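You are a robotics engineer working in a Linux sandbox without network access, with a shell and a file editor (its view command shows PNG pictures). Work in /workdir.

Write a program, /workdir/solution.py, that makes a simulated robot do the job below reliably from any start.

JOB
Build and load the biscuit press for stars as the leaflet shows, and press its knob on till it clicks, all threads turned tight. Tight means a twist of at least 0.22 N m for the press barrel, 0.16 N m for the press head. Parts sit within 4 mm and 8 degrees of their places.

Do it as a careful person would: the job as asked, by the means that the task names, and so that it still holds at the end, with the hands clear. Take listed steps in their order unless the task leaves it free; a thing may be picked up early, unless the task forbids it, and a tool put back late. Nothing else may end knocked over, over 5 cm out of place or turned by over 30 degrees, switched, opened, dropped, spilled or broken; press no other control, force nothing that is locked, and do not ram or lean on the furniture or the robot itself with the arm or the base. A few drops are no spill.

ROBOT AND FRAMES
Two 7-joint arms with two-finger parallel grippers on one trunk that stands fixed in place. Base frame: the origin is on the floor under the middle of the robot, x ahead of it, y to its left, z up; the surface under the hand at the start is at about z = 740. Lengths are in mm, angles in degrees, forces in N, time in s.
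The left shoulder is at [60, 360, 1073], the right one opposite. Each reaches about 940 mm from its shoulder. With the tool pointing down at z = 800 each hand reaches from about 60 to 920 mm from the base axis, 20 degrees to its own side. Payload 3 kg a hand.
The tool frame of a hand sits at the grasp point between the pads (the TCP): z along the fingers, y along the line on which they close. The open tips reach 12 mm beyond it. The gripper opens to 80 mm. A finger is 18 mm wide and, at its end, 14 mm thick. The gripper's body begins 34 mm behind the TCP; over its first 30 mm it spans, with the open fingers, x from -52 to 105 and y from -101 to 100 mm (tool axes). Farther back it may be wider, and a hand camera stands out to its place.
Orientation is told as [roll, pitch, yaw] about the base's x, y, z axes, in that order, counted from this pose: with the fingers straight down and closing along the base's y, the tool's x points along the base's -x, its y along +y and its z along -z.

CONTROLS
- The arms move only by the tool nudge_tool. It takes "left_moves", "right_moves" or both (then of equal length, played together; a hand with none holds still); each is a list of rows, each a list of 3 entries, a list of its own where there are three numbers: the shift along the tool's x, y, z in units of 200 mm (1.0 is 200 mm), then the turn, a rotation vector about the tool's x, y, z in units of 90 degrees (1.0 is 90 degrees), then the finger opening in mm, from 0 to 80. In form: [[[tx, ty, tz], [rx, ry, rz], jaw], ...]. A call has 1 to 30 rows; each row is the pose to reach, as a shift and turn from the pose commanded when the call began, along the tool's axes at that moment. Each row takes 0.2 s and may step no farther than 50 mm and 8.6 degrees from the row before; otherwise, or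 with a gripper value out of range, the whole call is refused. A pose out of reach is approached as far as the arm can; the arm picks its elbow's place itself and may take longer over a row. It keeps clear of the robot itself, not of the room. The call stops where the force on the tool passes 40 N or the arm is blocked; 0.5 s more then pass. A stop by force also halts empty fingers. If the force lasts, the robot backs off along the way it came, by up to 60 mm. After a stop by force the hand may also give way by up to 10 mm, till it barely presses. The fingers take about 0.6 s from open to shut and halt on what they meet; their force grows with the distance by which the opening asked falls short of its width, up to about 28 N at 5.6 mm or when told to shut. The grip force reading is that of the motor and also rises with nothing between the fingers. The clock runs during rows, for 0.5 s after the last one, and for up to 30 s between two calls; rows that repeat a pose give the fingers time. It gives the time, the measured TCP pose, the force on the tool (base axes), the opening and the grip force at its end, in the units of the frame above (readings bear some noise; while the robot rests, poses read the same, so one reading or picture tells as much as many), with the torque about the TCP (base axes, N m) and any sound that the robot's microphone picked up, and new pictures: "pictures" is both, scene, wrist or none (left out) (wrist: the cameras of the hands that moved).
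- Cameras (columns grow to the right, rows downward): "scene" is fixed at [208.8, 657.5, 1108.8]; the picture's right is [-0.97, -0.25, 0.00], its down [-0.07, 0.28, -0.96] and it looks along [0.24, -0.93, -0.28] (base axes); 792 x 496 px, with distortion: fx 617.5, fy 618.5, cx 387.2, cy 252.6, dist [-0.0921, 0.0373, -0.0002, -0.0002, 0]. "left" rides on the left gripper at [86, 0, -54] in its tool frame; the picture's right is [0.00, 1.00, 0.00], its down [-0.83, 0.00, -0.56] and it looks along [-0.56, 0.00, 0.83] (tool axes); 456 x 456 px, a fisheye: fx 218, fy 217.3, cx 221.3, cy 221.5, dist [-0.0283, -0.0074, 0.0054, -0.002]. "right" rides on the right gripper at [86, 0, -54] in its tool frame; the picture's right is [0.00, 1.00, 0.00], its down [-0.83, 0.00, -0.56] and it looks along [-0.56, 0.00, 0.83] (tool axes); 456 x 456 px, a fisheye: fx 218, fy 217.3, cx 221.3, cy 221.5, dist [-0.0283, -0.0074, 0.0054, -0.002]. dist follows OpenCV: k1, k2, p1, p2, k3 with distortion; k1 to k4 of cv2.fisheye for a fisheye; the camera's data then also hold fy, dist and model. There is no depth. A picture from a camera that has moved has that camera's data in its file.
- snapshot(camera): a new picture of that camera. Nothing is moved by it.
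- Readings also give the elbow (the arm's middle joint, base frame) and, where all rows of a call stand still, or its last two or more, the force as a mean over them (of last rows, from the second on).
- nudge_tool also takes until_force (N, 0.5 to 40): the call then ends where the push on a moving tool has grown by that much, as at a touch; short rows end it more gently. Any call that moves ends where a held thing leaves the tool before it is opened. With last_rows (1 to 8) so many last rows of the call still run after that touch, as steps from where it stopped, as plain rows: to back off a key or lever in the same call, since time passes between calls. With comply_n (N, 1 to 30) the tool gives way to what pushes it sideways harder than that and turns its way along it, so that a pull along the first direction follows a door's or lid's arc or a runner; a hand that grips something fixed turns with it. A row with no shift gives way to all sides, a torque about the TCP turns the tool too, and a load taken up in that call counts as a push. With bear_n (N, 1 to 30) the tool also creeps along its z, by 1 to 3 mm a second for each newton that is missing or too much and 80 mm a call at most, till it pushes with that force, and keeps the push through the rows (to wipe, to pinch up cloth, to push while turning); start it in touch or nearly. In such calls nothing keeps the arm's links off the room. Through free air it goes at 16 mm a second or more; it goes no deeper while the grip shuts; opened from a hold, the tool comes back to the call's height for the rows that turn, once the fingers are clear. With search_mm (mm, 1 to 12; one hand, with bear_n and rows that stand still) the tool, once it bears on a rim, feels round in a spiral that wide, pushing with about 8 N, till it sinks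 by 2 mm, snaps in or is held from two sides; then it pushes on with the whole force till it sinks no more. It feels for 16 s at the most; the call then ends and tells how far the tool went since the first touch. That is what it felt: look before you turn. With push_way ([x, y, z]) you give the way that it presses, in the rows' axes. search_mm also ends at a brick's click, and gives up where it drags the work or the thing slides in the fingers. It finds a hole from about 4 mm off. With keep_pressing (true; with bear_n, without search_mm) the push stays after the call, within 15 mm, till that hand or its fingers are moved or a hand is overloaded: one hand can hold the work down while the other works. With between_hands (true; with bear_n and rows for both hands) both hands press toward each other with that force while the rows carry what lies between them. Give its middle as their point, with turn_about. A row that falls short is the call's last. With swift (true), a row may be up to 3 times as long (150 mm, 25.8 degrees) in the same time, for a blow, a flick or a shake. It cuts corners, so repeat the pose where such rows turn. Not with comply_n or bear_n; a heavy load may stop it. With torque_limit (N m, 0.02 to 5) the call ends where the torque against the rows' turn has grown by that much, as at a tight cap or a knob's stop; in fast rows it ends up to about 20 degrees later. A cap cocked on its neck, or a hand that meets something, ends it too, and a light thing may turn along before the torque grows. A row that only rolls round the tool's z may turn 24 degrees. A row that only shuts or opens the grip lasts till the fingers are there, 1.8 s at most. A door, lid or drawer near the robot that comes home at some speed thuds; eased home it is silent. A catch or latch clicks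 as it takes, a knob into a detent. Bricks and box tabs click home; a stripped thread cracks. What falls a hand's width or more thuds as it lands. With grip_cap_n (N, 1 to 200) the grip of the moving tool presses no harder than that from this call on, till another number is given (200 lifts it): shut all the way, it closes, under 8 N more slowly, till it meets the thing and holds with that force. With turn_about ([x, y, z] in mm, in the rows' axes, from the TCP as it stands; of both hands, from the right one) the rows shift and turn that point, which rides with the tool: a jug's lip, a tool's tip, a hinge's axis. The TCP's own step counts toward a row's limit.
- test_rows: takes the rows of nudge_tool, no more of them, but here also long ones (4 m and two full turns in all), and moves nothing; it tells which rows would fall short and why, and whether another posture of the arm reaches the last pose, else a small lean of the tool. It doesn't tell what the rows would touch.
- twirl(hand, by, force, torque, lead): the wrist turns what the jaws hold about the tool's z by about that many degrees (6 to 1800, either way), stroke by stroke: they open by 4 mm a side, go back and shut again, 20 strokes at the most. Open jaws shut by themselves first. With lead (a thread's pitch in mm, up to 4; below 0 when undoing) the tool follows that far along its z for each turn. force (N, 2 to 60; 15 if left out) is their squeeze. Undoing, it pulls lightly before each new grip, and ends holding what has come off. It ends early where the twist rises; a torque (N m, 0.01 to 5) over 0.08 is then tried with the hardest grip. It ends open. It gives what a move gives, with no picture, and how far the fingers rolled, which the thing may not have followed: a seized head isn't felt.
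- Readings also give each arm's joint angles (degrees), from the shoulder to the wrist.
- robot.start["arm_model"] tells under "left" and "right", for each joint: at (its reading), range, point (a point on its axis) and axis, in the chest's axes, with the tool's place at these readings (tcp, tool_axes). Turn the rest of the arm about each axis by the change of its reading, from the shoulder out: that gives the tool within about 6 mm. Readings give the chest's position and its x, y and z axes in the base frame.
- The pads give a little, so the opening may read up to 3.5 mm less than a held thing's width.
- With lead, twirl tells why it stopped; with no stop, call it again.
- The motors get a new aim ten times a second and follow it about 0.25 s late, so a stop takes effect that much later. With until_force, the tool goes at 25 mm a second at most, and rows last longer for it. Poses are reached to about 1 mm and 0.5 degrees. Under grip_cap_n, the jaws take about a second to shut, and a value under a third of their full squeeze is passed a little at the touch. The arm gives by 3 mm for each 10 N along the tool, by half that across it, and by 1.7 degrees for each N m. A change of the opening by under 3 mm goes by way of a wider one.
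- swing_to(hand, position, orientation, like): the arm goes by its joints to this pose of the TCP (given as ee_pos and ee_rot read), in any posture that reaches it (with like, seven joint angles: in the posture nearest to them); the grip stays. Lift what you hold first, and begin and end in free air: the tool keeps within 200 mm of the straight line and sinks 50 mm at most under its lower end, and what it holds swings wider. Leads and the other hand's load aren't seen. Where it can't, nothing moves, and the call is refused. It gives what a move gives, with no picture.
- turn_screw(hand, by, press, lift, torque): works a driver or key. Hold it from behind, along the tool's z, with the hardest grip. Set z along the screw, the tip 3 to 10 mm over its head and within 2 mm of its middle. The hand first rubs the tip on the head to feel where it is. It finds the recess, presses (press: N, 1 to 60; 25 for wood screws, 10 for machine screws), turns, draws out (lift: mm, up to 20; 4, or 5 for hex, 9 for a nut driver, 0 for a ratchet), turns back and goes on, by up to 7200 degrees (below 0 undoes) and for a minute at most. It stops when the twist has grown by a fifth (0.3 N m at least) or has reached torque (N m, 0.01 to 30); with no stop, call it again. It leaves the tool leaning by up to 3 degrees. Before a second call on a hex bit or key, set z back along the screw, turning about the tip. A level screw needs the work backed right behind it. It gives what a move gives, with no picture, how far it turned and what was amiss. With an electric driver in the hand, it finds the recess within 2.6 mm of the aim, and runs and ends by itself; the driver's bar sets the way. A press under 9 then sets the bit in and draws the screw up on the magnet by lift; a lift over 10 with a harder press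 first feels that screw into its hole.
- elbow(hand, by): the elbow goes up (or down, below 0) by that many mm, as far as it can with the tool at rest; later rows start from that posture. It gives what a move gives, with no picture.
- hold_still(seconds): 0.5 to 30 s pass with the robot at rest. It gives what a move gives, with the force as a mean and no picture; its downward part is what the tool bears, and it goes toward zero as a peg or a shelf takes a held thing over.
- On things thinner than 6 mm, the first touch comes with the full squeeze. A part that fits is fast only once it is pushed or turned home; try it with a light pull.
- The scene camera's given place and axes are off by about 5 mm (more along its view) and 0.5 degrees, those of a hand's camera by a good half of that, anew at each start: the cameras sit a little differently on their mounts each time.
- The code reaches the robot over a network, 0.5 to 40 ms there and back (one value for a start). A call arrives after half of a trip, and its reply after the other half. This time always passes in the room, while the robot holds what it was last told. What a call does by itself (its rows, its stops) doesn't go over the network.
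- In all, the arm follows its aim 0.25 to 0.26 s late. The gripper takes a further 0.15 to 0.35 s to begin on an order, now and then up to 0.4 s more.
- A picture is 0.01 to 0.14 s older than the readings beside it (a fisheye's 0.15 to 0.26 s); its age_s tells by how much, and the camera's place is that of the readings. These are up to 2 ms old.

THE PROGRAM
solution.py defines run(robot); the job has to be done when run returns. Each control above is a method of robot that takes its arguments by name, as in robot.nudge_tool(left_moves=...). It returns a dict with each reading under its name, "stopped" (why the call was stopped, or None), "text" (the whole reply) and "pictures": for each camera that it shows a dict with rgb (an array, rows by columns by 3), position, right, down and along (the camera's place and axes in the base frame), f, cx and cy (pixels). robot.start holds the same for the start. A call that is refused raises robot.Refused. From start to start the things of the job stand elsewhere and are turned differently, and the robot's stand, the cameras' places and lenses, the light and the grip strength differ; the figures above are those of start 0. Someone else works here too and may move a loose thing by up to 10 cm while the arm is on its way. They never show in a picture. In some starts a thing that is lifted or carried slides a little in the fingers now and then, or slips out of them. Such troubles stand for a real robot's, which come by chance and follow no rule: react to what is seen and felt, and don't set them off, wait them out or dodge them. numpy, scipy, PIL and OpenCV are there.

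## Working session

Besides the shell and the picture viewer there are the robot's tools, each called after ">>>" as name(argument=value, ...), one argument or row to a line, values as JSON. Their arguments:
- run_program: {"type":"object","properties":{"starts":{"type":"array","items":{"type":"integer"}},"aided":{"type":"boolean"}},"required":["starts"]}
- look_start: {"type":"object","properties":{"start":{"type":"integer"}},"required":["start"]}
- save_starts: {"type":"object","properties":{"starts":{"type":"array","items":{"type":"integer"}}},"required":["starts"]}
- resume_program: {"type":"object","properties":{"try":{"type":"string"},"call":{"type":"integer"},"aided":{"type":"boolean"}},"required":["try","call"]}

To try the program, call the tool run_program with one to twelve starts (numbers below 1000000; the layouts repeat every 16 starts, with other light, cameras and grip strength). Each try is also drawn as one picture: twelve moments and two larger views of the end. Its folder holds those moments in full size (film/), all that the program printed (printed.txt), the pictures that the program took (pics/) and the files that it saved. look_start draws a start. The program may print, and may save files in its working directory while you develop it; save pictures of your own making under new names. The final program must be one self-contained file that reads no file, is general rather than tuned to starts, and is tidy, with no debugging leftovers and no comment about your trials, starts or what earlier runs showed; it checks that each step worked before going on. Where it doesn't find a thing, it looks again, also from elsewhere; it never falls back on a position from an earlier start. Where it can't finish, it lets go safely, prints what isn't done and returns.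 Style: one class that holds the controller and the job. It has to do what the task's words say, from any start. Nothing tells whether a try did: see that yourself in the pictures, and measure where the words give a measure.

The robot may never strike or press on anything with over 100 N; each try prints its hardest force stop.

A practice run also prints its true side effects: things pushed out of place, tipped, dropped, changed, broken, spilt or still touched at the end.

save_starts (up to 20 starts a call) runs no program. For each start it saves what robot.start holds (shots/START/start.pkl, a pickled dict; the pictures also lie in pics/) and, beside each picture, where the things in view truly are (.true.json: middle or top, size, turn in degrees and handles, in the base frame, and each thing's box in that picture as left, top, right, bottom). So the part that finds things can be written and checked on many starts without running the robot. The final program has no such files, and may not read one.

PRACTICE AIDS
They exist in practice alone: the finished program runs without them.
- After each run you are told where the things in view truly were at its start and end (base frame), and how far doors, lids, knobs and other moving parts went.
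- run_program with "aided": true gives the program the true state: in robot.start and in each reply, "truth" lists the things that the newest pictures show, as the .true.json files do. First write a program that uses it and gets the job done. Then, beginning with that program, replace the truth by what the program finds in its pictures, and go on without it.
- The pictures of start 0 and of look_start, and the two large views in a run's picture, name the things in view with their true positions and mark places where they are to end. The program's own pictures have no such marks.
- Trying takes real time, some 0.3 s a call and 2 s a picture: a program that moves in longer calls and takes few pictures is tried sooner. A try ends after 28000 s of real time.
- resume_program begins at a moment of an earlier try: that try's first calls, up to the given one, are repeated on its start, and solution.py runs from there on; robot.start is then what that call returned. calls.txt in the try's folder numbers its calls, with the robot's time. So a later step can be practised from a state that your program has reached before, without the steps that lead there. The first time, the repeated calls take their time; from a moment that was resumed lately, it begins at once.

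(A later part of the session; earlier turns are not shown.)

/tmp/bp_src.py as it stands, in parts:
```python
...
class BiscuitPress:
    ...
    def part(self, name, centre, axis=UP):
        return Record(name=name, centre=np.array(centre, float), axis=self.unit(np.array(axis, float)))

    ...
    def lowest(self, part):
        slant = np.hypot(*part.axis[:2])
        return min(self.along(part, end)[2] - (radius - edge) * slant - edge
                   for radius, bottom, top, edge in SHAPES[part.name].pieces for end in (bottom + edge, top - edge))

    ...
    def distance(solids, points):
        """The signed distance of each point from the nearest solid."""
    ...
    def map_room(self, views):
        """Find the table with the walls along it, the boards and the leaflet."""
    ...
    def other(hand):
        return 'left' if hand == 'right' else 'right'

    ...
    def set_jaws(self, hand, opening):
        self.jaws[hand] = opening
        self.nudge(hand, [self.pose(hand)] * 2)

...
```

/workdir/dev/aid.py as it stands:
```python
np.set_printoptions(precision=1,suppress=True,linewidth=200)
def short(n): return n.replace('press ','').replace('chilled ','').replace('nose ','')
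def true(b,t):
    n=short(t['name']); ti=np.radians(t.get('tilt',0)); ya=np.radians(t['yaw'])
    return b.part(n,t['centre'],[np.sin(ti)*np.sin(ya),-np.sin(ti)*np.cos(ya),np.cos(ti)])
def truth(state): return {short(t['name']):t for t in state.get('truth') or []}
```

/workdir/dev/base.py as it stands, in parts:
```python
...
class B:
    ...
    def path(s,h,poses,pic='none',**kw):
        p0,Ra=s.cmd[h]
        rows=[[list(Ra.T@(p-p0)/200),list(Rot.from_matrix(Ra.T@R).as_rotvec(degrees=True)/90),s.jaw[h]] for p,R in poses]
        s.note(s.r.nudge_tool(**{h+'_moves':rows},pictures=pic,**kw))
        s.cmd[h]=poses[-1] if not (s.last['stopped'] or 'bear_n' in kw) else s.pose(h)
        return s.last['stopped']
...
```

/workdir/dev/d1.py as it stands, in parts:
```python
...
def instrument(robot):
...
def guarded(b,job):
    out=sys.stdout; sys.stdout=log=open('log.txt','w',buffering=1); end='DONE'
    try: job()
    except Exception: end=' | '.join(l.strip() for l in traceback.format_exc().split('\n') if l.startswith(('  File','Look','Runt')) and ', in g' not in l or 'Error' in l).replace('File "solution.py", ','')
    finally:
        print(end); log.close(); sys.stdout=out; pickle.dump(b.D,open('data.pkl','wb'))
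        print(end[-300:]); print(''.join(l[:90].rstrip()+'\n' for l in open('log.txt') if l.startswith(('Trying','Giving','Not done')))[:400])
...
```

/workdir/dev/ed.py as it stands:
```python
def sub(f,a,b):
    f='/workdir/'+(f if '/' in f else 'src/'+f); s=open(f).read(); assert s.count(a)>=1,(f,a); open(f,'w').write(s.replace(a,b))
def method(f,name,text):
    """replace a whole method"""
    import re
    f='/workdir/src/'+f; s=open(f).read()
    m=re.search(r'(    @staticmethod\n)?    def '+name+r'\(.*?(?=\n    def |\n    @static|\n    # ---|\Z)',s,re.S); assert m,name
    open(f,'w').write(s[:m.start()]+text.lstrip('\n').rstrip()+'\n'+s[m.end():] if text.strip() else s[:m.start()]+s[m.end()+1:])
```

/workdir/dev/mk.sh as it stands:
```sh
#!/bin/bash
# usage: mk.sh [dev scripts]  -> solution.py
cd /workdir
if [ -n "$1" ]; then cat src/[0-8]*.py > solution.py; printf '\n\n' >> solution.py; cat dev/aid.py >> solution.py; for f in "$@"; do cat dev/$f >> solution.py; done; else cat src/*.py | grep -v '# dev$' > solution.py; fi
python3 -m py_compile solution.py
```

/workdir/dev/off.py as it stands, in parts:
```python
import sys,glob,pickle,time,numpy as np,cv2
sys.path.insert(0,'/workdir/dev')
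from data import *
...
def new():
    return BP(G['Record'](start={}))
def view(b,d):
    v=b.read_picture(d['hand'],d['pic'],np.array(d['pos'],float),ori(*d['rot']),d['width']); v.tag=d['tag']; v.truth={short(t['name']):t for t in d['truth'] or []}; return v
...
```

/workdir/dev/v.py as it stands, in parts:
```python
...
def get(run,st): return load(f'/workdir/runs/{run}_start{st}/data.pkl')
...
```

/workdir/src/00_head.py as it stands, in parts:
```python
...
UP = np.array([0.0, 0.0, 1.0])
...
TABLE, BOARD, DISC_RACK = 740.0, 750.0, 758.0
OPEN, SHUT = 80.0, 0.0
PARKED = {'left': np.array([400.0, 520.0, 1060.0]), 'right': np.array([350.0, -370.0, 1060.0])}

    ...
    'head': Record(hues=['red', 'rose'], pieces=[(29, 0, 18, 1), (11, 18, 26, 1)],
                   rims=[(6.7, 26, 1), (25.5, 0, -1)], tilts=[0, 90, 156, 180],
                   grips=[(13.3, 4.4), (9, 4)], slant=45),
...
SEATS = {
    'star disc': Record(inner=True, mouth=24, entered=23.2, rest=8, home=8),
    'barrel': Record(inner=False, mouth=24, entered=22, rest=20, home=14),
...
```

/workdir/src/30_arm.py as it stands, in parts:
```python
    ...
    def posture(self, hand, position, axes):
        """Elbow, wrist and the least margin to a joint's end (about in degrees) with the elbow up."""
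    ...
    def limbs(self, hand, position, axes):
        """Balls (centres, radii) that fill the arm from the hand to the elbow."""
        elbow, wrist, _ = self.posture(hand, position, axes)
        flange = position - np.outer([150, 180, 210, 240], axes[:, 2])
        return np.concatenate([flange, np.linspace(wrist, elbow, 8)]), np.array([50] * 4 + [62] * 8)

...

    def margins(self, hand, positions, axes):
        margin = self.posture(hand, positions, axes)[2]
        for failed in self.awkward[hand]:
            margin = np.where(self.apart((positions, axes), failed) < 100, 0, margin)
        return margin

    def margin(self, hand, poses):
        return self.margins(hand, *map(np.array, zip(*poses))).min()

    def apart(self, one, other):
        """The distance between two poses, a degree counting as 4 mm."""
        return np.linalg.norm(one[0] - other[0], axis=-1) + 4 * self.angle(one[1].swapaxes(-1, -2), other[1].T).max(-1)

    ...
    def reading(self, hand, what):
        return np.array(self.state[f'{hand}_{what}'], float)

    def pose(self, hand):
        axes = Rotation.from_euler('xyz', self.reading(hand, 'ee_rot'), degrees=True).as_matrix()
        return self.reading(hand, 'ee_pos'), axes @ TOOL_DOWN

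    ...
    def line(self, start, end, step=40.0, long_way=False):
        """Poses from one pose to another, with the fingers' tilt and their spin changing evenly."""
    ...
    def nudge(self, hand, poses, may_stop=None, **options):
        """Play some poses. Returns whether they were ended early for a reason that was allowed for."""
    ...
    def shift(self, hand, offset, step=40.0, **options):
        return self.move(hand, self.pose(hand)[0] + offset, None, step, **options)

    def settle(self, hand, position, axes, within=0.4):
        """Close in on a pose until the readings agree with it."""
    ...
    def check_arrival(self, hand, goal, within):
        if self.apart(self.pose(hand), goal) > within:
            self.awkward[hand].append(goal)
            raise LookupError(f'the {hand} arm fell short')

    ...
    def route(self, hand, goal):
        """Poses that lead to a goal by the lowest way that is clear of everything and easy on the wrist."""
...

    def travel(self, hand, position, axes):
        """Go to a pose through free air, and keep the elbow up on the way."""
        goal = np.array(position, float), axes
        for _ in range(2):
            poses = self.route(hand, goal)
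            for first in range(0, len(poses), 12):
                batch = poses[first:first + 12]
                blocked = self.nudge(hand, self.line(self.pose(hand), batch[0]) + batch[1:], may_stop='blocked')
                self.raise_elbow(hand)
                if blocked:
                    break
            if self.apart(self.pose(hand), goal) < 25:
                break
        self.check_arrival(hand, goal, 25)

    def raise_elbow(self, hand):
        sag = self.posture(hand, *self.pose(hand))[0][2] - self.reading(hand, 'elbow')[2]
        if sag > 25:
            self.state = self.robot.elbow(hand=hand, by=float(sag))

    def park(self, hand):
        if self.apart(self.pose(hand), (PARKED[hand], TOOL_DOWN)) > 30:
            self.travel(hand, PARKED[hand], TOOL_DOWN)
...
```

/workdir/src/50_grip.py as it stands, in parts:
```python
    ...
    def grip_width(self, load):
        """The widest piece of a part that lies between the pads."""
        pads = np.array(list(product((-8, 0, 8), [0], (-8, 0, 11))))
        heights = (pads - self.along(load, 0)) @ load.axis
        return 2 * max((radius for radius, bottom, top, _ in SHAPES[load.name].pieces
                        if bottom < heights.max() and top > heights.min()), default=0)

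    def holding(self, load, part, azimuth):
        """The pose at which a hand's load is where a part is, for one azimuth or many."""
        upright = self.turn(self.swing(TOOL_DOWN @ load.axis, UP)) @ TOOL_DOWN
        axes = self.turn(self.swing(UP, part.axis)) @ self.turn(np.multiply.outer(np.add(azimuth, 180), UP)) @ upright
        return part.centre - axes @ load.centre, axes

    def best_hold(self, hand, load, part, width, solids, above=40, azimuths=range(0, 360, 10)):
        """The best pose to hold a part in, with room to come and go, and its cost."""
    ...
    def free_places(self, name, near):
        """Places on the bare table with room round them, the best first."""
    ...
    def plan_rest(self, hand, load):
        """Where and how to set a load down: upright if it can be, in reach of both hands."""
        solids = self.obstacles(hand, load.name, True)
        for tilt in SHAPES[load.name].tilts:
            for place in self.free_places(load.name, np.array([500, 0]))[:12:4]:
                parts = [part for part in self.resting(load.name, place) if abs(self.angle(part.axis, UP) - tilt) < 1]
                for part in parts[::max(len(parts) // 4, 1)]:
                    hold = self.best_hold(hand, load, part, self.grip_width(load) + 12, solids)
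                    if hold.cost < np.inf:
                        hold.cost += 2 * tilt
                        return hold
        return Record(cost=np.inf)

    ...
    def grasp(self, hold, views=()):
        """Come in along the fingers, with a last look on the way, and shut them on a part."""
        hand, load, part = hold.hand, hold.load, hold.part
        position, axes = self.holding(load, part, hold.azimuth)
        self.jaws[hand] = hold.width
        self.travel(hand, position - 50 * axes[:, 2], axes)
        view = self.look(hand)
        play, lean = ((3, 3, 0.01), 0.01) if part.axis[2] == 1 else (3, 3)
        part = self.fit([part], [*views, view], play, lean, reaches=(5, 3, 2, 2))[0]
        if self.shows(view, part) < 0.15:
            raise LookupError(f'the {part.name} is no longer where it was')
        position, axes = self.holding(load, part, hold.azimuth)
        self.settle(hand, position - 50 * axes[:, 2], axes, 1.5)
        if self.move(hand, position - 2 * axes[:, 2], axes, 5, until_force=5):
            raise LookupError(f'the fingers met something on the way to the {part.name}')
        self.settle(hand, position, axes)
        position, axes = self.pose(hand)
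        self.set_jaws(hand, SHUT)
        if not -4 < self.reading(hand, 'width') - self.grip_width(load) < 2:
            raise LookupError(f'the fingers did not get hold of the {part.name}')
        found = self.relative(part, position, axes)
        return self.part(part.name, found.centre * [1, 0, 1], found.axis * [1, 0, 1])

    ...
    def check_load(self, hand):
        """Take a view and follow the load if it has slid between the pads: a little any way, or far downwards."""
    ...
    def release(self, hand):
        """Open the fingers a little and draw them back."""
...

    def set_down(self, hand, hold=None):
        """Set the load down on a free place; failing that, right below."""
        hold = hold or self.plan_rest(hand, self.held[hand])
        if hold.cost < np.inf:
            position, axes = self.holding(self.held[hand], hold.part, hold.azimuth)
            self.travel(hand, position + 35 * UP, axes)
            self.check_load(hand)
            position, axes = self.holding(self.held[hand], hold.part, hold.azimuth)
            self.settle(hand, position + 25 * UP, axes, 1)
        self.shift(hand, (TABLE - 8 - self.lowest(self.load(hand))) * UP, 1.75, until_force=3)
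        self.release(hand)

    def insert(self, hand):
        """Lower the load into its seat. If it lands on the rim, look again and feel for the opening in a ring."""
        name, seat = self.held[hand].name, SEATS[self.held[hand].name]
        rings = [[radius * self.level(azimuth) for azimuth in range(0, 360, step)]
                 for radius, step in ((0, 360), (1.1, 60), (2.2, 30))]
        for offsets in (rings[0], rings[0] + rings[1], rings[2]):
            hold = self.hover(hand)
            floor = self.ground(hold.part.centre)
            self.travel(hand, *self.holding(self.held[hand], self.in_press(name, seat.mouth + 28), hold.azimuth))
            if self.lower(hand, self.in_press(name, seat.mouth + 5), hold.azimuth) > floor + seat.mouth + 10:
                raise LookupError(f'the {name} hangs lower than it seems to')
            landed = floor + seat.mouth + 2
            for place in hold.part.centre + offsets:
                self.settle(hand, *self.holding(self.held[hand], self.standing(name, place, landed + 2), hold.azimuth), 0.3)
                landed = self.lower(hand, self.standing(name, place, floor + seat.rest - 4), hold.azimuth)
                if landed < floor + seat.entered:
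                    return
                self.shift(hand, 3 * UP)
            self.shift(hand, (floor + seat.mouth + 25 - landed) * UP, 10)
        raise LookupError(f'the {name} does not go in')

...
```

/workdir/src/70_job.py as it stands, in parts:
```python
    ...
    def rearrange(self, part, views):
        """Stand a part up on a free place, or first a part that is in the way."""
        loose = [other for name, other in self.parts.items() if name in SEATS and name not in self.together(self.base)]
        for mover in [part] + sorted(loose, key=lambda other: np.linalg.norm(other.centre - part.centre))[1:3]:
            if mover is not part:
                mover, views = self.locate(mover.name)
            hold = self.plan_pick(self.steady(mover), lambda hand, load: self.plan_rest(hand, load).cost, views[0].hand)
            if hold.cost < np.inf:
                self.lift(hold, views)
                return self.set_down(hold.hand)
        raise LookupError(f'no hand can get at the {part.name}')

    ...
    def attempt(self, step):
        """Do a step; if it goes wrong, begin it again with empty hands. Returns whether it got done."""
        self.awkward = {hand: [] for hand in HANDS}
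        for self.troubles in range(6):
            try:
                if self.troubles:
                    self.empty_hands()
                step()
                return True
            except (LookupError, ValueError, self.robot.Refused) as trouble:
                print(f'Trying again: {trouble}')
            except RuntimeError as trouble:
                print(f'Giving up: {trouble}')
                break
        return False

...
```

```bash
cd /workdir; cat > /tmp/e.py <<'E'
import sys; sys.path.insert(0,'/workdir/dev')
from ed import *
sub('00_head.py',"(25.5, 0, -1)]","(9.3, 11.6, -1)]")
sub('00_head.py',"'right': np.array([350.0, -370.0, 1060.0])","'right': np.array([560.0, -390.0, 1040.0])")
sub('00_head.py',"OPEN, SHUT = 80.0, 0.0","OPEN, SHUT, FINGERTIP = 80.0, 0.0, 12.0")
sub('00_head.py',"entered=23.2","entered=22.7")
sub('30_arm.py',"np.array([50] * 4 + [62] * 8)","np.array([50] * 4 + [62] * 6 + [85, 105])")
method('30_arm.py','margins','''
    def margins(self, hand, positions, axes):
        """How easily an arm takes some poses; each earlier failure near a pose counts against it."""
        margin = self.posture(hand, positions, axes)[2]
        for failed in self.awkward[hand]:
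            margin = np.where(self.apart((positions, axes), failed) < 100, np.minimum(margin, 35) - 22, margin)
        return margin
''')
method('30_arm.py','travel','''
    def travel(self, hand, position, axes):
        """Go to a pose through free air, and mind the elbow on the way, the more often the nearer it is to a wall."""
        goal = np.array(position, float), axes
        for _ in range(2):
            poses, blocked = self.route(hand, goal), False
            while poses and not blocked:
                count = 4 if self.distance(self.room, self.reading(hand, 'elbow')) < 175 else 12
                batch, poses = poses[:count], poses[count:]
                blocked = self.nudge(hand, self.line(self.pose(hand), batch[0]) + batch[1:], may_stop='blocked')
                self.raise_elbow(hand)
            if self.apart(self.pose(hand), goal) < 25:
                break
        self.check_arrival(hand, goal, 25)
''')
method('30_arm.py','raise_elbow','''
    def raise_elbow(self, hand):
        """Bring the elbow back to the top of its swing if it has sagged, or strayed towards a wall."""
        elbow, top = self.reading(hand, 'elbow'), self.posture(hand, *self.pose(hand))[0]
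        if top[2] - elbow[2] > 25 or self.distance(self.room, elbow) < min(self.distance(self.room, top) - 12, 150):
            self.state = self.robot.elbow(hand=hand, by=max(float(top[2] - elbow[2]), 30))
''')
sub('50_grip.py',"""            raise LookupError(f'the fingers met something on the way to the {part.name}')""","""            self.awkward[hand].append((position, axes))
            raise LookupError(f'the fingers met something on the way to the {part.name}')""")
sub('50_grip.py',"""                    hold = self.best_hold(hand, load, part, self.grip_width(load) + 12, solids)
""","""                    part.centre += 4 * UP
                    hold = self.best_hold(hand, load, part, self.grip_width(load) + 12, solids)
""")
method('50_grip.py','set_down','''
    def set_down(self, hand, hold=None):
        """Set the load down on a free place; if it cannot be made to stand there, just as it is."""
        hold, load = hold or self.plan_rest(hand, self.held[hand]), self.load(hand)
        if hold.cost < np.inf:
            position, axes = self.holding(self.held[hand], hold.part, hold.azimuth)
            self.travel(hand, position + 35 * UP, axes)
            self.check_load(hand)
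            position, axes = self.holding(self.held[hand], hold.part, hold.azimuth)
            self.settle(hand, position + 25 * UP, axes, 1)
        else:
            position, axes = self.pose(hand)
            self.travel(hand, position + [*self.free_places(load.name, load.centre)[0] - load.centre[:2], 30], axes)
        self.shift(hand, (TABLE - 8 - self.lowest(self.load(hand))) * UP, 1.75, until_force=3)
        self.release(hand)
''')
sub('50_grip.py',"""                if landed < floor + seat.entered:
                    return
""","""                tips_on_rim = seat.inner and self.pose(hand)[0][2] - FINGERTIP < floor + seat.mouth + 2.3
                if landed < floor + seat.entered or tips_on_rim:
                    return
""")
sub('70_job.py',"for self.troubles in range(6):","for self.troubles in range(10):")
E
python3 /tmp/e.py; python3 dev/s2.py '033*5' | grep head; python3 dev/fk.py | tail -12; python3 - <<'E'
import sys; sys.path.insert(0,'/workdir/dev')
from v import *
# tips heights for disc touches
import re
for st in (8,9,11,12,13,14,15,6,5,7,10,4):
    D=get('033',st); log=open(f'/workdir/runs/033_start{st}/log.txt').read().split('add BARREL')[0]
    out=[]
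    for m in re.finditer(r'^ *(\d+) +\d+   lower foot (\S+)',log,re.M):
        n=int(m[1]); d=[d for d in D if d['n']<n and d['held']][-1]
        sl=[s for s in re.finditer(r'slid \[(.*)\] (\S+)\n *(\d+) ',log) if int(s[3])==d['n']][0]
        z=d['held']['centre'][2]+float(sl[1].split()[2])
        out.append('%.1f/%.1f'%(float(m[2]),float(m[2])+z+3-12))
    b=new(); b.map_room([view(b,d) for d in D[:8]])
    print(st,'table',b.table.ravel(),' '.join(out[:9]))
E
```

```text
033 5 380 head old 0.59 new 0.59 [ 0.7  1.8 -0.6] t15/17 0.2s 
033 5 404 head old 0.39 new 0.53 [ 0.1  0.6 -0.4] t174/177 0.5s 
033 5 434 head old 0.40 new 0.60 [ 1.3  0.8 -0.4] t179/180 0.3s 
033 5 451 head old 0.39 new 0.60 [ 1.   1.  -0.2] t178/180 0.3s 
033 5 814 head old 0.45 new 0.69 [-0.9  0.  -0.4] t178/180 0.2s 
15 [171.5, 281.2, 1367.5] [16.8, -366.2, 1395.2] [483.9, -344.5, 1079.8] [535.1, 5.2, 1024.6]
[400, 520, 1060] [ -17.8  323.4 1388.5]
[350, -370, 1060] [-123.1 -353.7 1343.8]
[430, -330, 1000] [  -2.3 -365.  1394. ]
[430, -330, 1050] [ -27.  -367.1 1388.1]
[430, -90, 1000] [  81.9 -344.  1398.9]
[480, -340, 1000] [  50.1 -360.5 1399.8]
[500, -360, 1040] [  49.9 -360.  1399.8]
[500, -400, 1050] [  47.7 -358.9 1399.8]
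[480, 520, 1040] [  59.5  359.8 1400. ]
[330, -290, 800] [ 148.1 -337.2 1387.1]
[330, -290, 900] [ -19.7 -380.7 1389.5]
8 table [ 424. -676. 1212.  512.] 30.2/32.6 21.9/24.3
9 table [ 328. -576. 1108.  612.] 29.4/32.9 20.9/24.4
11 table [ 424. -632. 1224.  564.] 27.5/28.7 23.2/24.4
12 table [ 328. -532. 1124.  656.] 28.6/31.1 22.1/24.6
13 table [ 284. -628. 1060.  560.] 28.4/31.1 21.6/24.3
14 table [ 328. -632. 1096.  556.] 28.8/32.9 20.5/24.6
15 table [ 328. -672. 1120.  520.] 28.3/30.8 21.8/24.3
6 table [ 328. -532. 1116.  660.] 27.6/30.5 21.4/24.3
5 table [ 376. -532. 1168.  656.] 27.8/29.3 22.7/24.2
7 table [ 328. -732. 1108.  456.] 29.2/30.2 23.4/24.4 28.0/29.3 23.2/24.5
10 table [ 380. -680. 1164.  508.] 28.9/29.0 24.4/24.5 26.9/26.9 24.2/24.2 24.4/24.4 24.6/24.6 24.3/24.3 24.5/24.5 24.4/24.4
4 table [ 376. -628. 1156.  560.] 28.9/30.3 23.0/24.4
```

```bash
cd /workdir; sed -i 's/entered=22.7/entered=21/' src/00_head.py; sed -i 's/floor + seat.mouth + 2.3/floor + seat.mouth + 1.6/' src/50_grip.py
cat > dev/d3.py <<'E'
CAP=2600
def run(robot):
    """practice only: let carried parts fall on purpose, to exercise the recovery"""
    b=instrument(robot); rng=np.random.default_rng(int(abs(sum(robot.start['left_ee_pos'])*1000+sum(robot.start['left_contact_force'])*100)))
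    todo={n for n in ('star disc','barrel','body','green dough','pink dough','piston','head','knob') if rng.random()<{'star disc':.3,'body':.25,'green dough':.3,'pink dough':.3}.get(n,.6)}
    travel=b.travel
    def dropping(hand,position,axes):
        if b.held[hand] and b.held[hand].name in todo and not b.held[b.other(hand)]:
            name=b.held[hand].name; todo.discard(name)
            poses=b.route(hand,(np.array(position,float),axes)); k=int(rng.integers(1,max(min(len(poses)-1,15),2)))
            rows=b.rows(hand,b.line(b.pose(hand),poses[0])+poses[1:k+2]); w=min(float(b.reading(hand,'width'))+14,80)
            for r in rows[hand+'_moves'][-3:]: r[2]=w
            b.state=b.robot.nudge_tool(**rows); b.lost[name],b.held[hand]=b.load(hand),None
            b.set_jaws(hand,w); b.set_jaws(hand,SHUT); print('   DROP',name,b.lost[name].centre)
            raise LookupError(f'the {name} was let fall')
        travel(hand,position,axes)
    b.travel=dropping
    guarded(b,b.work)
E
dev/mk.sh d1.py d3.py
```

```text
(no output)
```

>>> run_program(
  starts=[102,108,101,103,106,96,97,99,107,109,110,111],
  aided=true,
)

```text
start 102: the program ran to its end; ended at 345 s after 190 calls; force stops 0; side effects: press barrel on the floor; picture: runs/034_start102/film.png
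truly, at the start (base frame, mm): nose ring middle [465.0, 79.0, 752.0], turned -71.0 degrees; star disc middle [445.0, 256.0, 761.0], turned 93.0 degrees; chilled green dough middle [397.0, 329.0, 770.0], turned -16.0 degrees; chilled pink dough middle [642.0, 110.0, 760.0], turned -53.0 degrees; press piston middle [627.0, -285.0, 798.0], turned 3.0 degrees; press barrel middle [459.0, -9.0, 795.0], turned 99.0 degrees; press head middle [585.0, -157.0, 763.0], turned -42.0 degrees; press knob middle [666.0, -220.0, 755.0], turned 159.0 degrees; cross disc middle [535.0, 261.0, 761.0], turned 93.0 degrees; bar disc middle [625.0, 266.0, 761.0], turned 93.0 degrees; disc board middle [533.0, 303.0, 749.0], turned -87.0 degrees; parts board middle [530.0, -185.0, 745.0], turned -90.0 degrees; press leaflet middle [825.0, 122.0, 873.0], turned -94.0 degrees
truly, at the end (base frame, mm): nose ring middle [467.0, 82.0, 752.0], turned -74.0 degrees; star disc middle [467.0, 83.0, 751.0], turned 147.0 degrees; chilled green dough middle [397.0, 329.0, 770.0], turned -16.0 degrees; chilled pink dough middle [642.0, 110.0, 760.0], turned -53.0 degrees; press piston middle [627.0, -285.0, 798.0], turned 3.0 degrees; press barrel middle [-116.0, -455.0, 25.0], turned 145.0 degrees; press head middle [585.0, -157.0, 763.0], turned -42.0 degrees; press knob middle [666.0, -220.0, 755.0], turned 159.0 degrees; parts board middle [530.0, -185.0, 745.0], turned -90.0 degrees; disc board middle [533.0, 303.0, 749.0], turned -87.0 degrees; cross disc middle [535.0, 261.0, 761.0], turned 93.0 degrees
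DONE
Trying again: the barrel was let fall
Giving up: the barrel is nowhere to be seen
Not done: put the barrel on, screw the barrel tight, put the green dough on, put the pink

start 108: the program ran to its end; ended at 305 s after 173 calls; force stops 0; side effects: none; picture: runs/034_start108/film.png
truly, at the start (base frame, mm): nose ring middle [620.0, -3.0, 752.0], turned 46.0 degrees; star disc middle [440.0, 263.0, 761.0], turned 90.0 degrees; chilled green dough middle [637.0, 449.0, 760.0], turned -177.0 degrees; chilled pink dough middle [669.0, 162.0, 760.0], turned -136.0 degrees; press piston middle [429.0, -175.0, 798.0], turned 105.0 degrees; press barrel middle [491.0, -98.0, 805.0], turned -179.0 degrees; press head middle [462.0, 23.0, 753.0], turned -55.0 degrees; press knob middle [545.0, 169.0, 755.0], turned 78.0 degrees; cross disc middle [530.0, 263.0, 761.0], turned 90.0 degrees; disc board middle [530.0, 305.0, 749.0], turned -90.0 degrees; parts board middle [509.0, -183.0, 745.0], turned -91.0 degrees; bar disc middle [620.0, 263.0, 761.0], turned 90.0 degrees; press leaflet middle [819.0, 55.0, 873.0], turned -89.0 degrees
truly, at the end (base frame, mm): nose ring middle [620.0, -3.0, 752.0], turned 46.0 degrees; star disc middle [618.0, 30.0, 762.0], turned 129.0 degrees; chilled green dough middle [637.0, 449.0, 760.0], turned -177.0 degrees; chilled pink dough middle [669.0, 162.0, 760.0], turned -136.0 degrees; press piston middle [429.0, -175.0, 798.0], turned 105.0 degrees; press barrel middle [491.0, -98.0, 805.0], turned -179.0 degrees; press head middle [462.0, 23.0, 753.0], turned -55.0 degrees; press knob middle [545.0, 169.0, 755.0], turned 78.0 degrees; parts board middle [509.0, -183.0, 745.0], turned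 -91.0 degrees; disc board middle [530.0, 305.0, 749.0], turned -90.0 degrees; cross disc middle [530.0, 263.0, 761.0], turned 90.0 degrees
DONE
Trying again: the star disc was let fall
Trying again: the star disc slipped out of the fingers
Giving up: the star disc is nowhere to be seen
Not done: put the star disc on, put the barrel on, screw the barrel tight, put the green d

start 101: the program ran to its end; ended at 1402 s after 733 calls; force stops 0; side effects: none; picture: runs/034_start101/film.png
truly, at the start (base frame, mm): nose ring middle [628.0, 6.0, 752.0], turned 22.0 degrees; star disc middle [490.0, 263.0, 761.0], turned 90.0 degrees; chilled green dough middle [697.0, 127.0, 760.0], turned -55.0 degrees; chilled pink dough middle [493.0, 423.0, 760.0], turned -14.0 degrees; press piston middle [720.0, -63.0, 788.0], turned -122.0 degrees; press barrel middle [581.0, -123.0, 805.0], turned -85.0 degrees; press head middle [625.0, -304.0, 761.0], turned 173.0 degrees; press knob middle [515.0, 31.0, 755.0], turned -174.0 degrees; cross disc middle [580.0, 263.0, 761.0], turned 90.0 degrees; parts board middle [580.0, -185.0, 745.0], turned -90.0 degrees; disc board middle [580.0, 305.0, 749.0], turned -90.0 degrees; bar disc middle [670.0, 263.0, 761.0], turned 90.0 degrees; press leaflet middle [871.0, 82.0, 873.0], turned -91.0 degrees
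truly, at the end (base frame, mm): nose ring middle [628.0, 9.0, 752.0], turned 97.0 degrees; star disc middle [628.0, 9.0, 751.0], turned -145.0 degrees; chilled green dough middle [628.0, 9.0, 774.0], turned -96.0 degrees; chilled pink dough middle [628.0, 9.0, 814.0], turned 88.0 degrees; press piston middle [627.0, 10.0, 882.0], turned -103.0 degrees; press barrel middle [628.0, 9.0, 809.0], turned -16.0 degrees; press head middle [628.0, 9.0, 865.0], turned -127.0 degrees; press knob middle [627.0, 10.0, 934.0], turned -164.0 degrees; parts board middle [580.0, -185.0, 745.0], turned -90.0 degrees; disc board middle [580.0, 305.0, 749.0], turned -90.0 degrees; cross disc middle [580.0, 263.0, 761.0], turned 90.0 degrees
DONE
Trying again: the barrel was let fall
Trying again: the pink dough was let fall
Trying again: the head was let fall
Trying again: the knob was let fall

start 103: the program ran to its end; ended at 2601 s after 1357 calls; force stops 0; side effects: none; picture: runs/034_start103/film.png
truly, at the start (base frame, mm): nose ring middle [590.0, -121.0, 752.0], turned -134.0 degrees; star disc middle [453.0, 60.0, 761.0], turned 90.0 degrees; chilled green dough middle [588.0, -15.0, 760.0], turned -137.0 degrees; chilled pink dough middle [396.0, -89.0, 760.0], turned 141.0 degrees; press piston middle [467.0, -479.0, 798.0], turned -116.0 degrees; press barrel middle [415.0, -230.0, 795.0], turned 51.0 degrees; press head middle [523.0, -316.0, 763.0], turned -65.0 degrees; press knob middle [615.0, -516.0, 756.0], turned -21.0 degrees; cross disc middle [543.0, 60.0, 761.0], turned 90.0 degrees; disc board middle [543.0, 102.0, 749.0], turned -90.0 degrees; bar disc middle [633.0, 60.0, 761.0], turned 90.0 degrees; parts board middle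 [526.0, -378.0, 745.0], turned -96.0 degrees
truly, at the end (base frame, mm): nose ring middle [585.0, -128.0, 752.0], turned -57.0 degrees; star disc middle [585.0, -127.0, 751.0], turned 76.0 degrees; chilled green dough middle [583.0, -129.0, 774.0], turned -169.0 degrees; chilled pink dough middle [583.0, -128.0, 814.0], turned 120.0 degrees; press piston middle [585.0, -127.0, 882.0], turned -81.0 degrees; press barrel middle [585.0, -128.0, 809.0], turned 37.0 degrees; press head middle [584.0, -128.0, 865.0], turned -38.0 degrees; press knob middle [615.0, -516.0, 756.0], turned -21.0 degrees; bar disc middle [633.0, 60.0, 761.0], turned 90.0 degrees; cross disc middle [543.0, 60.0, 761.0], turned 90.0 degrees; disc board middle [543.0, 102.0, 749.0], turned -90.0 degrees; press leaflet middle [830.0, -183.0, 873.0], turned -99.0 degrees; parts board middle [526.0, -378.0, 745.0], turned -96.0 degrees; folded blue t-shirt middle [692.0, 621.0, 771.0], turned -89.0 degrees; folded navy t-shirt middle [695.0, 625.0, 750.0], turned -91.0 degrees
t | line 1361, in screw_head | line 1277, in measure | line 1234, in find_press | line 749, in close_views | line 743, in look_at | line 1516, in dropping | line 688, in travel | line 619, in nudge | line 1448, in call | if r['time']>CAP: raise SystemError('dev time cap') | SystemError: dev time cap
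Trying again: the barrel was let fall
Trying again: the head does not get tight
Trying again: the head does not get tight
Trying again: the head does not get tight
Trying again: the head does not get tight
Trying again: the head does not get tight
Trying again: the head does not get tight
Trying again: the head does not get tight
Trying again: the head does not get tight
Trying again: the head doe

start 106: the program ran to its end; ended at 254 s after 148 calls; force stops 0; side effects: none; picture: runs/034_start106/film.png
truly, at the start (base frame, mm): nose ring middle [704.0, -101.0, 752.0], turned 98.0 degrees; star disc middle [493.0, 99.0, 761.0], turned 93.0 degrees; chilled green dough middle [479.0, 217.0, 770.0], turned -161.0 degrees; chilled pink dough middle [665.0, 285.0, 760.0], turned 128.0 degrees; press piston middle [424.0, -197.0, 788.0], turned -142.0 degrees; press barrel middle [620.0, -108.0, 795.0], turned -105.0 degrees; press head middle [529.0, -445.0, 763.0], turned 17.0 degrees; press knob middle [555.0, -244.0, 765.0], turned -152.0 degrees; cross disc middle [583.0, 104.0, 761.0], turned 93.0 degrees; disc board middle [580.0, 146.0, 749.0], turned -87.0 degrees; parts board middle [560.0, -340.0, 745.0], turned -95.0 degrees; bar disc middle [673.0, 109.0, 761.0], turned 93.0 degrees; press leaflet middle [869.0, -69.0, 873.0], turned -88.0 degrees
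truly, at the end (base frame, mm): nose ring middle [704.0, -101.0, 752.0], turned 98.0 degrees; star disc middle [720.0, -74.0, 762.0], turned 86.0 degrees; chilled green dough middle [479.0, 217.0, 770.0], turned -161.0 degrees; chilled pink dough middle [665.0, 285.0, 760.0], turned 128.0 degrees; press piston middle [424.0, -197.0, 788.0], turned -142.0 degrees; press barrel middle [620.0, -108.0, 795.0], turned -105.0 degrees; press head middle [529.0, -445.0, 763.0], turned 17.0 degrees; press knob middle [555.0, -244.0, 765.0], turned -152.0 degrees; parts board middle [560.0, -340.0, 745.0], turned -95.0 degrees
DONE
Trying again: the star disc was let fall
Giving up: the star disc is nowhere to be seen
Not done: put the star disc on, put the barrel on, screw the barrel tight, put the green d

start 96: the program ran to its end; ended at 2602 s after 1046 calls; force stops 0; side effects: none; picture: runs/034_start96/film.png
truly, at the start (base frame, mm): nose ring middle [560.0, -15.0, 752.0], turned -135.0 degrees; star disc middle [389.0, 113.0, 761.0], turned 89.0 degrees; chilled green dough middle [353.0, -66.0, 760.0], turned -157.0 degrees; chilled pink dough middle [566.0, -98.0, 760.0], turned 84.0 degrees; press piston middle [427.0, -403.0, 798.0], turned -54.0 degrees; press barrel middle [628.0, -392.0, 795.0], turned -143.0 degrees; press head middle [441.0, -196.0, 753.0], turned -172.0 degrees; press knob middle [601.0, -174.0, 755.0], turned -96.0 degrees; bar disc middle [569.0, 111.0, 761.0], turned 89.0 degrees; cross disc middle [479.0, 112.0, 761.0], turned 89.0 degrees; press leaflet middle [775.0, -92.0, 873.0], turned -91.0 degrees; disc board middle [480.0, 154.0, 749.0], turned -91.0 degrees; parts board middle [480.0,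 -335.0, 745.0], turned -90.0 degrees
truly, at the end (base frame, mm): nose ring middle [561.0, -15.0, 752.0], turned -81.0 degrees; star disc middle [560.0, -15.0, 751.0], turned -153.0 degrees; chilled green dough middle [561.0, -16.0, 774.0], turned -155.0 degrees; chilled pink dough middle [561.0, -17.0, 814.0], turned 165.0 degrees; press piston middle [609.0, -77.0, 753.0], turned -46.0 degrees; press barrel middle [561.0, -15.0, 809.0], turned 142.0 degrees; press head middle [441.0, -196.0, 753.0], turned -172.0 degrees; press knob middle [439.0, -21.0, 755.0], turned -26.0 degrees; cross disc middle [479.0, 112.0, 761.0], turned 89.0 degrees; disc board middle [480.0, 154.0, 749.0], turned -91.0 degrees; bar disc middle [569.0, 111.0, 761.0], turned 89.0 degrees; press leaflet middle [776.0, -92.0, 873.0], turned -91.0 degrees; parts board middle [480.0, -335.0, 745.0], turned -90.0 degrees
0, in add | line 1291, in fetch | line 1299, in rearrange | line 806, in locate | line 749, in close_views | line 743, in look_at | line 1516, in dropping | line 688, in travel | line 619, in nudge | line 1448, in call | if r['time']>CAP: raise SystemError('dev time cap') | SystemError: dev time cap
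Trying again: the star disc was let fall
Trying again: the barrel was let fall
Trying again: the green dough was let fall
Trying again: the piston was let fall
Trying again: the piston cannot be taken in a fit grip
Trying again: the piston cannot be taken in a fit grip
Trying again: the piston cannot be taken in a fit grip
Trying again: the piston cannot be taken in a fit grip
Trying again: the pi

start 97: the program ran to its end; ended at 2618 s after 1133 calls; force stops 0; side effects: none; picture: runs/034_start97/film.png
truly, at the start (base frame, mm): nose ring middle [551.0, 17.0, 752.0], turned 78.0 degrees; star disc middle [446.0, 246.0, 761.0], turned 103.0 degrees; chilled green dough middle [476.0, 133.0, 760.0], turned 160.0 degrees; chilled pink dough middle [430.0, 427.0, 760.0], turned 9.0 degrees; press piston middle [353.0, 19.0, 788.0], turned 32.0 degrees; press barrel middle [606.0, -142.0, 805.0], turned -17.0 degrees; press head middle [488.0, -317.0, 759.0], turned -143.0 degrees; press knob middle [657.0, -46.0, 755.0], turned 45.0 degrees; parts board middle [530.0, -185.0, 745.0], turned -90.0 degrees; bar disc middle [622.0, 285.0, 761.0], turned 103.0 degrees; cross disc middle [534.0, 265.0, 761.0], turned 103.0 degrees; press leaflet middle [829.0, 64.0, 873.0], turned -81.0 degrees; disc board middle [525.0, 306.0, 749.0], turned -77.0 degrees
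truly, at the end (base frame, mm): nose ring middle [550.0, 16.0, 752.0], turned 147.0 degrees; chilled green dough middle [550.0, 16.0, 774.0], turned 149.0 degrees; chilled pink dough middle [549.0, 16.0, 814.0], turned 115.0 degrees; press piston middle [550.0, 17.0, 882.0], turned 23.0 degrees; press barrel middle [550.0, 16.0, 809.0], turned 69.0 degrees; press head middle [550.0, 16.0, 865.0], turned -64.0 degrees; press knob middle [468.0, -5.0, 755.0], turned -83.0 degrees; parts board middle [530.0, -185.0, 745.0], turned -90.0 degrees; cross disc middle [534.0, 265.0, 761.0], turned 103.0 degrees; disc board middle [525.0, 306.0, 749.0], turned -77.0 degrees; bar disc middle [622.0, 285.0, 761.0], turned 103.0 degrees; press leaflet middle [832.0, 63.0, 873.0], turned -80.0 degrees
ine 1415, in work | line 1399, in attempt | line 1310, in add | line 1291, in fetch | line 1302, in rearrange | line 986, in lift | line 1516, in dropping | line 688, in travel | line 619, in nudge | line 1448, in call | if r['time']>CAP: raise SystemError('dev time cap') | SystemError: dev time cap
Trying again: the barrel was let fall
Trying again: the piston was let fall
Trying again: the head was let fall
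Trying again: the knob was let fall
Trying again: the knob is no longer where it was
Trying again: the fingers met something on the way to the knob
Trying again: the knob cannot be taken in a fit grip
Trying again: the fingers met something on the way to the knob
Trying again: the knob c

start 99: the program ran to its end; ended at 1594 s after 804 calls; force stops 0; side effects: none; picture: runs/034_start99/film.png
truly, at the start (base frame, mm): nose ring middle [578.0, -29.0, 752.0], turned -163.0 degrees; star disc middle [390.0, 208.0, 761.0], turned 89.0 degrees; chilled green dough middle [536.0, 94.0, 760.0], turned 37.0 degrees; chilled pink dough middle [564.0, 390.0, 760.0], turned 99.0 degrees; press piston middle [417.0, -108.0, 788.0], turned 29.0 degrees; press barrel middle [598.0, -275.0, 805.0], turned 11.0 degrees; press head middle [449.0, -222.0, 763.0], turned 142.0 degrees; press knob middle [587.0, -76.0, 761.0], turned -166.0 degrees; cross disc middle [480.0, 206.0, 761.0], turned 89.0 degrees; bar disc middle [570.0, 204.0, 761.0], turned 89.0 degrees; parts board middle [488.0, -237.0, 745.0], turned -87.0 degrees; press leaflet middle [767.0, 113.0, 873.0], turned -83.0 degrees; disc board middle [481.0, 248.0, 749.0], turned -91.0 degrees
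truly, at the end (base frame, mm): nose ring middle [602.0, 22.0, 752.0], turned 162.0 degrees; chilled green dough middle [601.0, 24.0, 774.0], turned 86.0 degrees; chilled pink dough middle [601.0, 22.0, 814.0], turned 3.0 degrees; press piston middle [602.0, 23.0, 882.0], turned -65.0 degrees; press barrel middle [602.0, 22.0, 809.0], turned -12.0 degrees; press head middle [602.0, 22.0, 865.0], turned 98.0 degrees; press knob middle [602.0, 23.0, 934.0], turned -95.0 degrees; parts board middle [488.0, -237.0, 745.0], turned -87.0 degrees; disc board middle [481.0, 248.0, 749.0], turned -91.0 degrees; cross disc middle [480.0, 206.0, 761.0], turned 89.0 degrees
DONE
Trying again: the star disc was let fall
Trying again: the body was let fall
Trying again: the pink dough slipped out of the fingers
Trying again: the piston was let fall
Trying again: the head was let fall
Trying again: the head slipped out of the fingers
Trying again: the knob was let fall

start 107: the program ran to its end; ended at 1133 s after 657 calls; force stops 0; side effects: none; picture: runs/034_start107/film.png
truly, at the start (base frame, mm): nose ring middle [625.0, 45.0, 752.0], turned 113.0 degrees; star disc middle [540.0, 163.0, 761.0], turned 90.0 degrees; chilled green dough middle [768.0, 69.0, 760.0], turned -109.0 degrees; chilled pink dough middle [470.0, 178.0, 765.0], turned 64.0 degrees; press piston middle [510.0, -152.0, 788.0], turned 174.0 degrees; press barrel middle [779.0, -353.0, 795.0], turned -135.0 degrees; press head middle [697.0, -226.0, 763.0], turned -166.0 degrees; press knob middle [476.0, -363.0, 755.0], turned -24.0 degrees; parts board middle [630.0, -285.0, 745.0], turned -90.0 degrees; cross disc middle [630.0, 163.0, 761.0], turned 90.0 degrees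; disc board middle [630.0, 205.0, 749.0], turned -90.0 degrees; bar disc middle [720.0, 163.0, 761.0], turned 90.0 degrees; press leaflet middle [913.0, 31.0, 873.0], turned -90.0 degrees
truly, at the end (base frame, mm): nose ring middle [625.0, 46.0, 752.0], turned -177.0 degrees; chilled green dough middle [625.0, 46.0, 774.0], turned -109.0 degrees; chilled pink dough middle [624.0, 47.0, 814.0], turned 95.0 degrees; press piston middle [625.0, 45.0, 882.0], turned 104.0 degrees; press barrel middle [625.0, 46.0, 809.0], turned -66.0 degrees; press head middle [603.0, -24.0, 753.0], turned 73.0 degrees; press knob middle [476.0, -363.0, 755.0], turned -24.0 degrees; parts board middle [630.0, -285.0, 745.0], turned -90.0 degrees
DONE
Trying again: the barrel was let fall
Trying again: the pink dough was let fall
Trying again: the piston was let fall
Trying again: the head was let fall
Trying again: the press does not stand as it should
Trying again: the press does not stand as it should
Trying again: the press does not stand as it should
Trying again: the press does not stand as it should
Trying again: the press does not stand

start 109: the program ran to its end; ended at 1609 s after 845 calls; force stops 0; side effects: none; picture: runs/034_start109/film.png
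truly, at the start (base frame, mm): nose ring middle [552.0, -5.0, 752.0], turned -52.0 degrees; star disc middle [400.0, 158.0, 761.0], turned 94.0 degrees; chilled green dough middle [360.0, 239.0, 770.0], turned 112.0 degrees; chilled pink dough middle [608.0, 235.0, 770.0], turned 165.0 degrees; press piston middle [495.0, -180.0, 798.0], turned -59.0 degrees; press barrel middle [391.0, -225.0, 805.0], turned 62.0 degrees; press head middle [460.0, -342.0, 763.0], turned -81.0 degrees; press knob middle [312.0, -243.0, 755.0], turned -27.0 degrees; parts board middle [480.0, -285.0, 745.0], turned -90.0 degrees; cross disc middle [489.0, 163.0, 761.0], turned 94.0 degrees; bar disc middle [579.0, 169.0, 761.0], turned 94.0 degrees; disc board middle [487.0, 205.0, 749.0], turned -86.0 degrees; press leaflet middle [773.0, -17.0, 873.0], turned -86.0 degrees
truly, at the end (base frame, mm): nose ring middle [551.0, -7.0, 752.0], turned 20.0 degrees; star disc middle [552.0, -7.0, 751.0], turned 178.0 degrees; chilled green dough middle [552.0, -6.0, 774.0], turned 93.0 degrees; chilled pink dough middle [550.0, -8.0, 814.0], turned 89.0 degrees; press piston middle [551.0, -7.0, 882.0], turned 13.0 degrees; press barrel middle [551.0, -7.0, 809.0], turned 148.0 degrees; press head middle [551.0, -7.0, 865.0], turned -85.0 degrees; press knob middle [551.0, -7.0, 934.0], turned 139.0 degrees; parts board middle [480.0, -285.0, 745.0], turned -90.0 degrees; folded blue t-shirt middle [642.0, 721.0, 771.0], turned -89.0 degrees; folded navy t-shirt middle [645.0, 725.0, 750.0], turned -91.0 degrees
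DONE
Trying again: the star disc was let fall
Trying again: the fingers met something on the way to the star disc
Trying again: the fingers met something on the way to the star disc
Trying again: the star disc slipped out of the fingers
Trying again: the green dough was let fall
Trying again: the piston was let fall
Trying again: the head was let fall
Trying again: the knob was let fall
Trying again: t

start 110: the program ran to its end; ended at 1307 s after 719 calls; force stops 0; side effects: none; picture: runs/034_start110/film.png
truly, at the start (base frame, mm): nose ring middle [349.0, -73.0, 752.0], turned 111.0 degrees; star disc middle [440.0, 163.0, 761.0], turned 90.0 degrees; chilled green dough middle [485.0, 55.0, 760.0], turned -115.0 degrees; chilled pink dough middle [406.0, 71.0, 760.0], turned -77.0 degrees; press piston middle [485.0, -58.0, 788.0], turned -66.0 degrees; press barrel middle [641.0, -49.0, 795.0], turned 32.0 degrees; press head middle [332.0, -293.0, 753.0], turned -70.0 degrees; press knob middle [698.0, -291.0, 755.0], turned -127.0 degrees; cross disc middle [530.0, 163.0, 761.0], turned 90.0 degrees; bar disc middle [620.0, 163.0, 761.0], turned 90.0 degrees; disc board middle [530.0, 205.0, 749.0], turned -90.0 degrees; parts board middle [492.0, -275.0, 745.0], turned -97.0 degrees; press leaflet middle [817.0, -6.0, 873.0], turned -91.0 degrees
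truly, at the end (base frame, mm): nose ring middle [582.0, 4.0, 752.0], turned 57.0 degrees; star disc middle [581.0, 5.0, 751.0], turned -60.0 degrees; chilled green dough middle [581.0, 2.0, 774.0], turned -45.0 degrees; chilled pink dough middle [582.0, 3.0, 814.0], turned -26.0 degrees; press piston middle [582.0, 3.0, 882.0], turned 139.0 degrees; press barrel middle [582.0, 4.0, 809.0], turned -19.0 degrees; press head middle [582.0, 4.0, 865.0], turned 7.0 degrees; press knob middle [582.0, 3.0, 934.0], turned -159.0 degrees; parts board middle [492.0, -275.0, 745.0], turned -97.0 degrees
DONE
Trying again: the left arm has no clear way
Trying again: the piston was let fall
Trying again: the left arm fell short
Trying again: the left arm fell short
Trying again: the right arm fell short
Trying again: the knob was let fall

start 111: the program ran to its end; ended at 2353 s after 928 calls; force stops 0; side effects: none; picture: runs/034_start111/film.png
truly, at the start (base frame, mm): nose ring middle [425.0, -95.0, 752.0], turned 83.0 degrees; star disc middle [440.0, 113.0, 761.0], turned 90.0 degrees; chilled green dough middle [674.0, 15.0, 760.0], turned -115.0 degrees; chilled pink dough middle [361.0, 131.0, 760.0], turned -34.0 degrees; press piston middle [354.0, -226.0, 788.0], turned 131.0 degrees; press barrel middle [589.0, -477.0, 795.0], turned 60.0 degrees; press head middle [550.0, -360.0, 763.0], turned 97.0 degrees; press knob middle [642.0, -100.0, 755.0], turned 142.0 degrees; bar disc middle [620.0, 113.0, 761.0], turned 90.0 degrees; cross disc middle [530.0, 113.0, 761.0], turned 90.0 degrees; parts board middle [527.0, -336.0, 745.0], turned -93.0 degrees; press leaflet middle [819.0, -45.0, 873.0], turned -90.0 degrees;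 disc board middle [530.0, 155.0, 749.0], turned -90.0 degrees
truly, at the end (base frame, mm): nose ring middle [425.0, -95.0, 752.0], turned 83.0 degrees; star disc middle [425.0, -96.0, 751.0], turned 67.0 degrees; chilled green dough middle [440.0, 1.0, 760.0], turned -178.0 degrees; chilled pink dough middle [361.0, 131.0, 760.0], turned -34.0 degrees; press piston middle [354.0, -226.0, 788.0], turned 131.0 degrees; press barrel middle [758.0, -288.0, 765.0], turned 119.0 degrees; press head middle [549.0, -342.0, 763.0], turned 98.0 degrees; press knob middle [542.0, -20.0, 755.0], turned 139.0 degrees; parts board middle [527.0, -336.0, 745.0], turned -93.0 degrees; folded blue t-shirt middle [692.0, 671.0, 771.0], turned -89.0 degrees
DONE
Trying again: the barrel was let fall
Trying again: the barrel slipped out of the fingers
Trying again: the head was let fall
Trying again: the barrel cannot be taken in a fit grip
Trying again: the barrel cannot be taken in a fit grip
Trying again: the barrel cannot be taken in a fit grip
Trying again: the barrel cannot be taken in a fit grip
Trying again: the barrel cannot be taken in a fit grip
```

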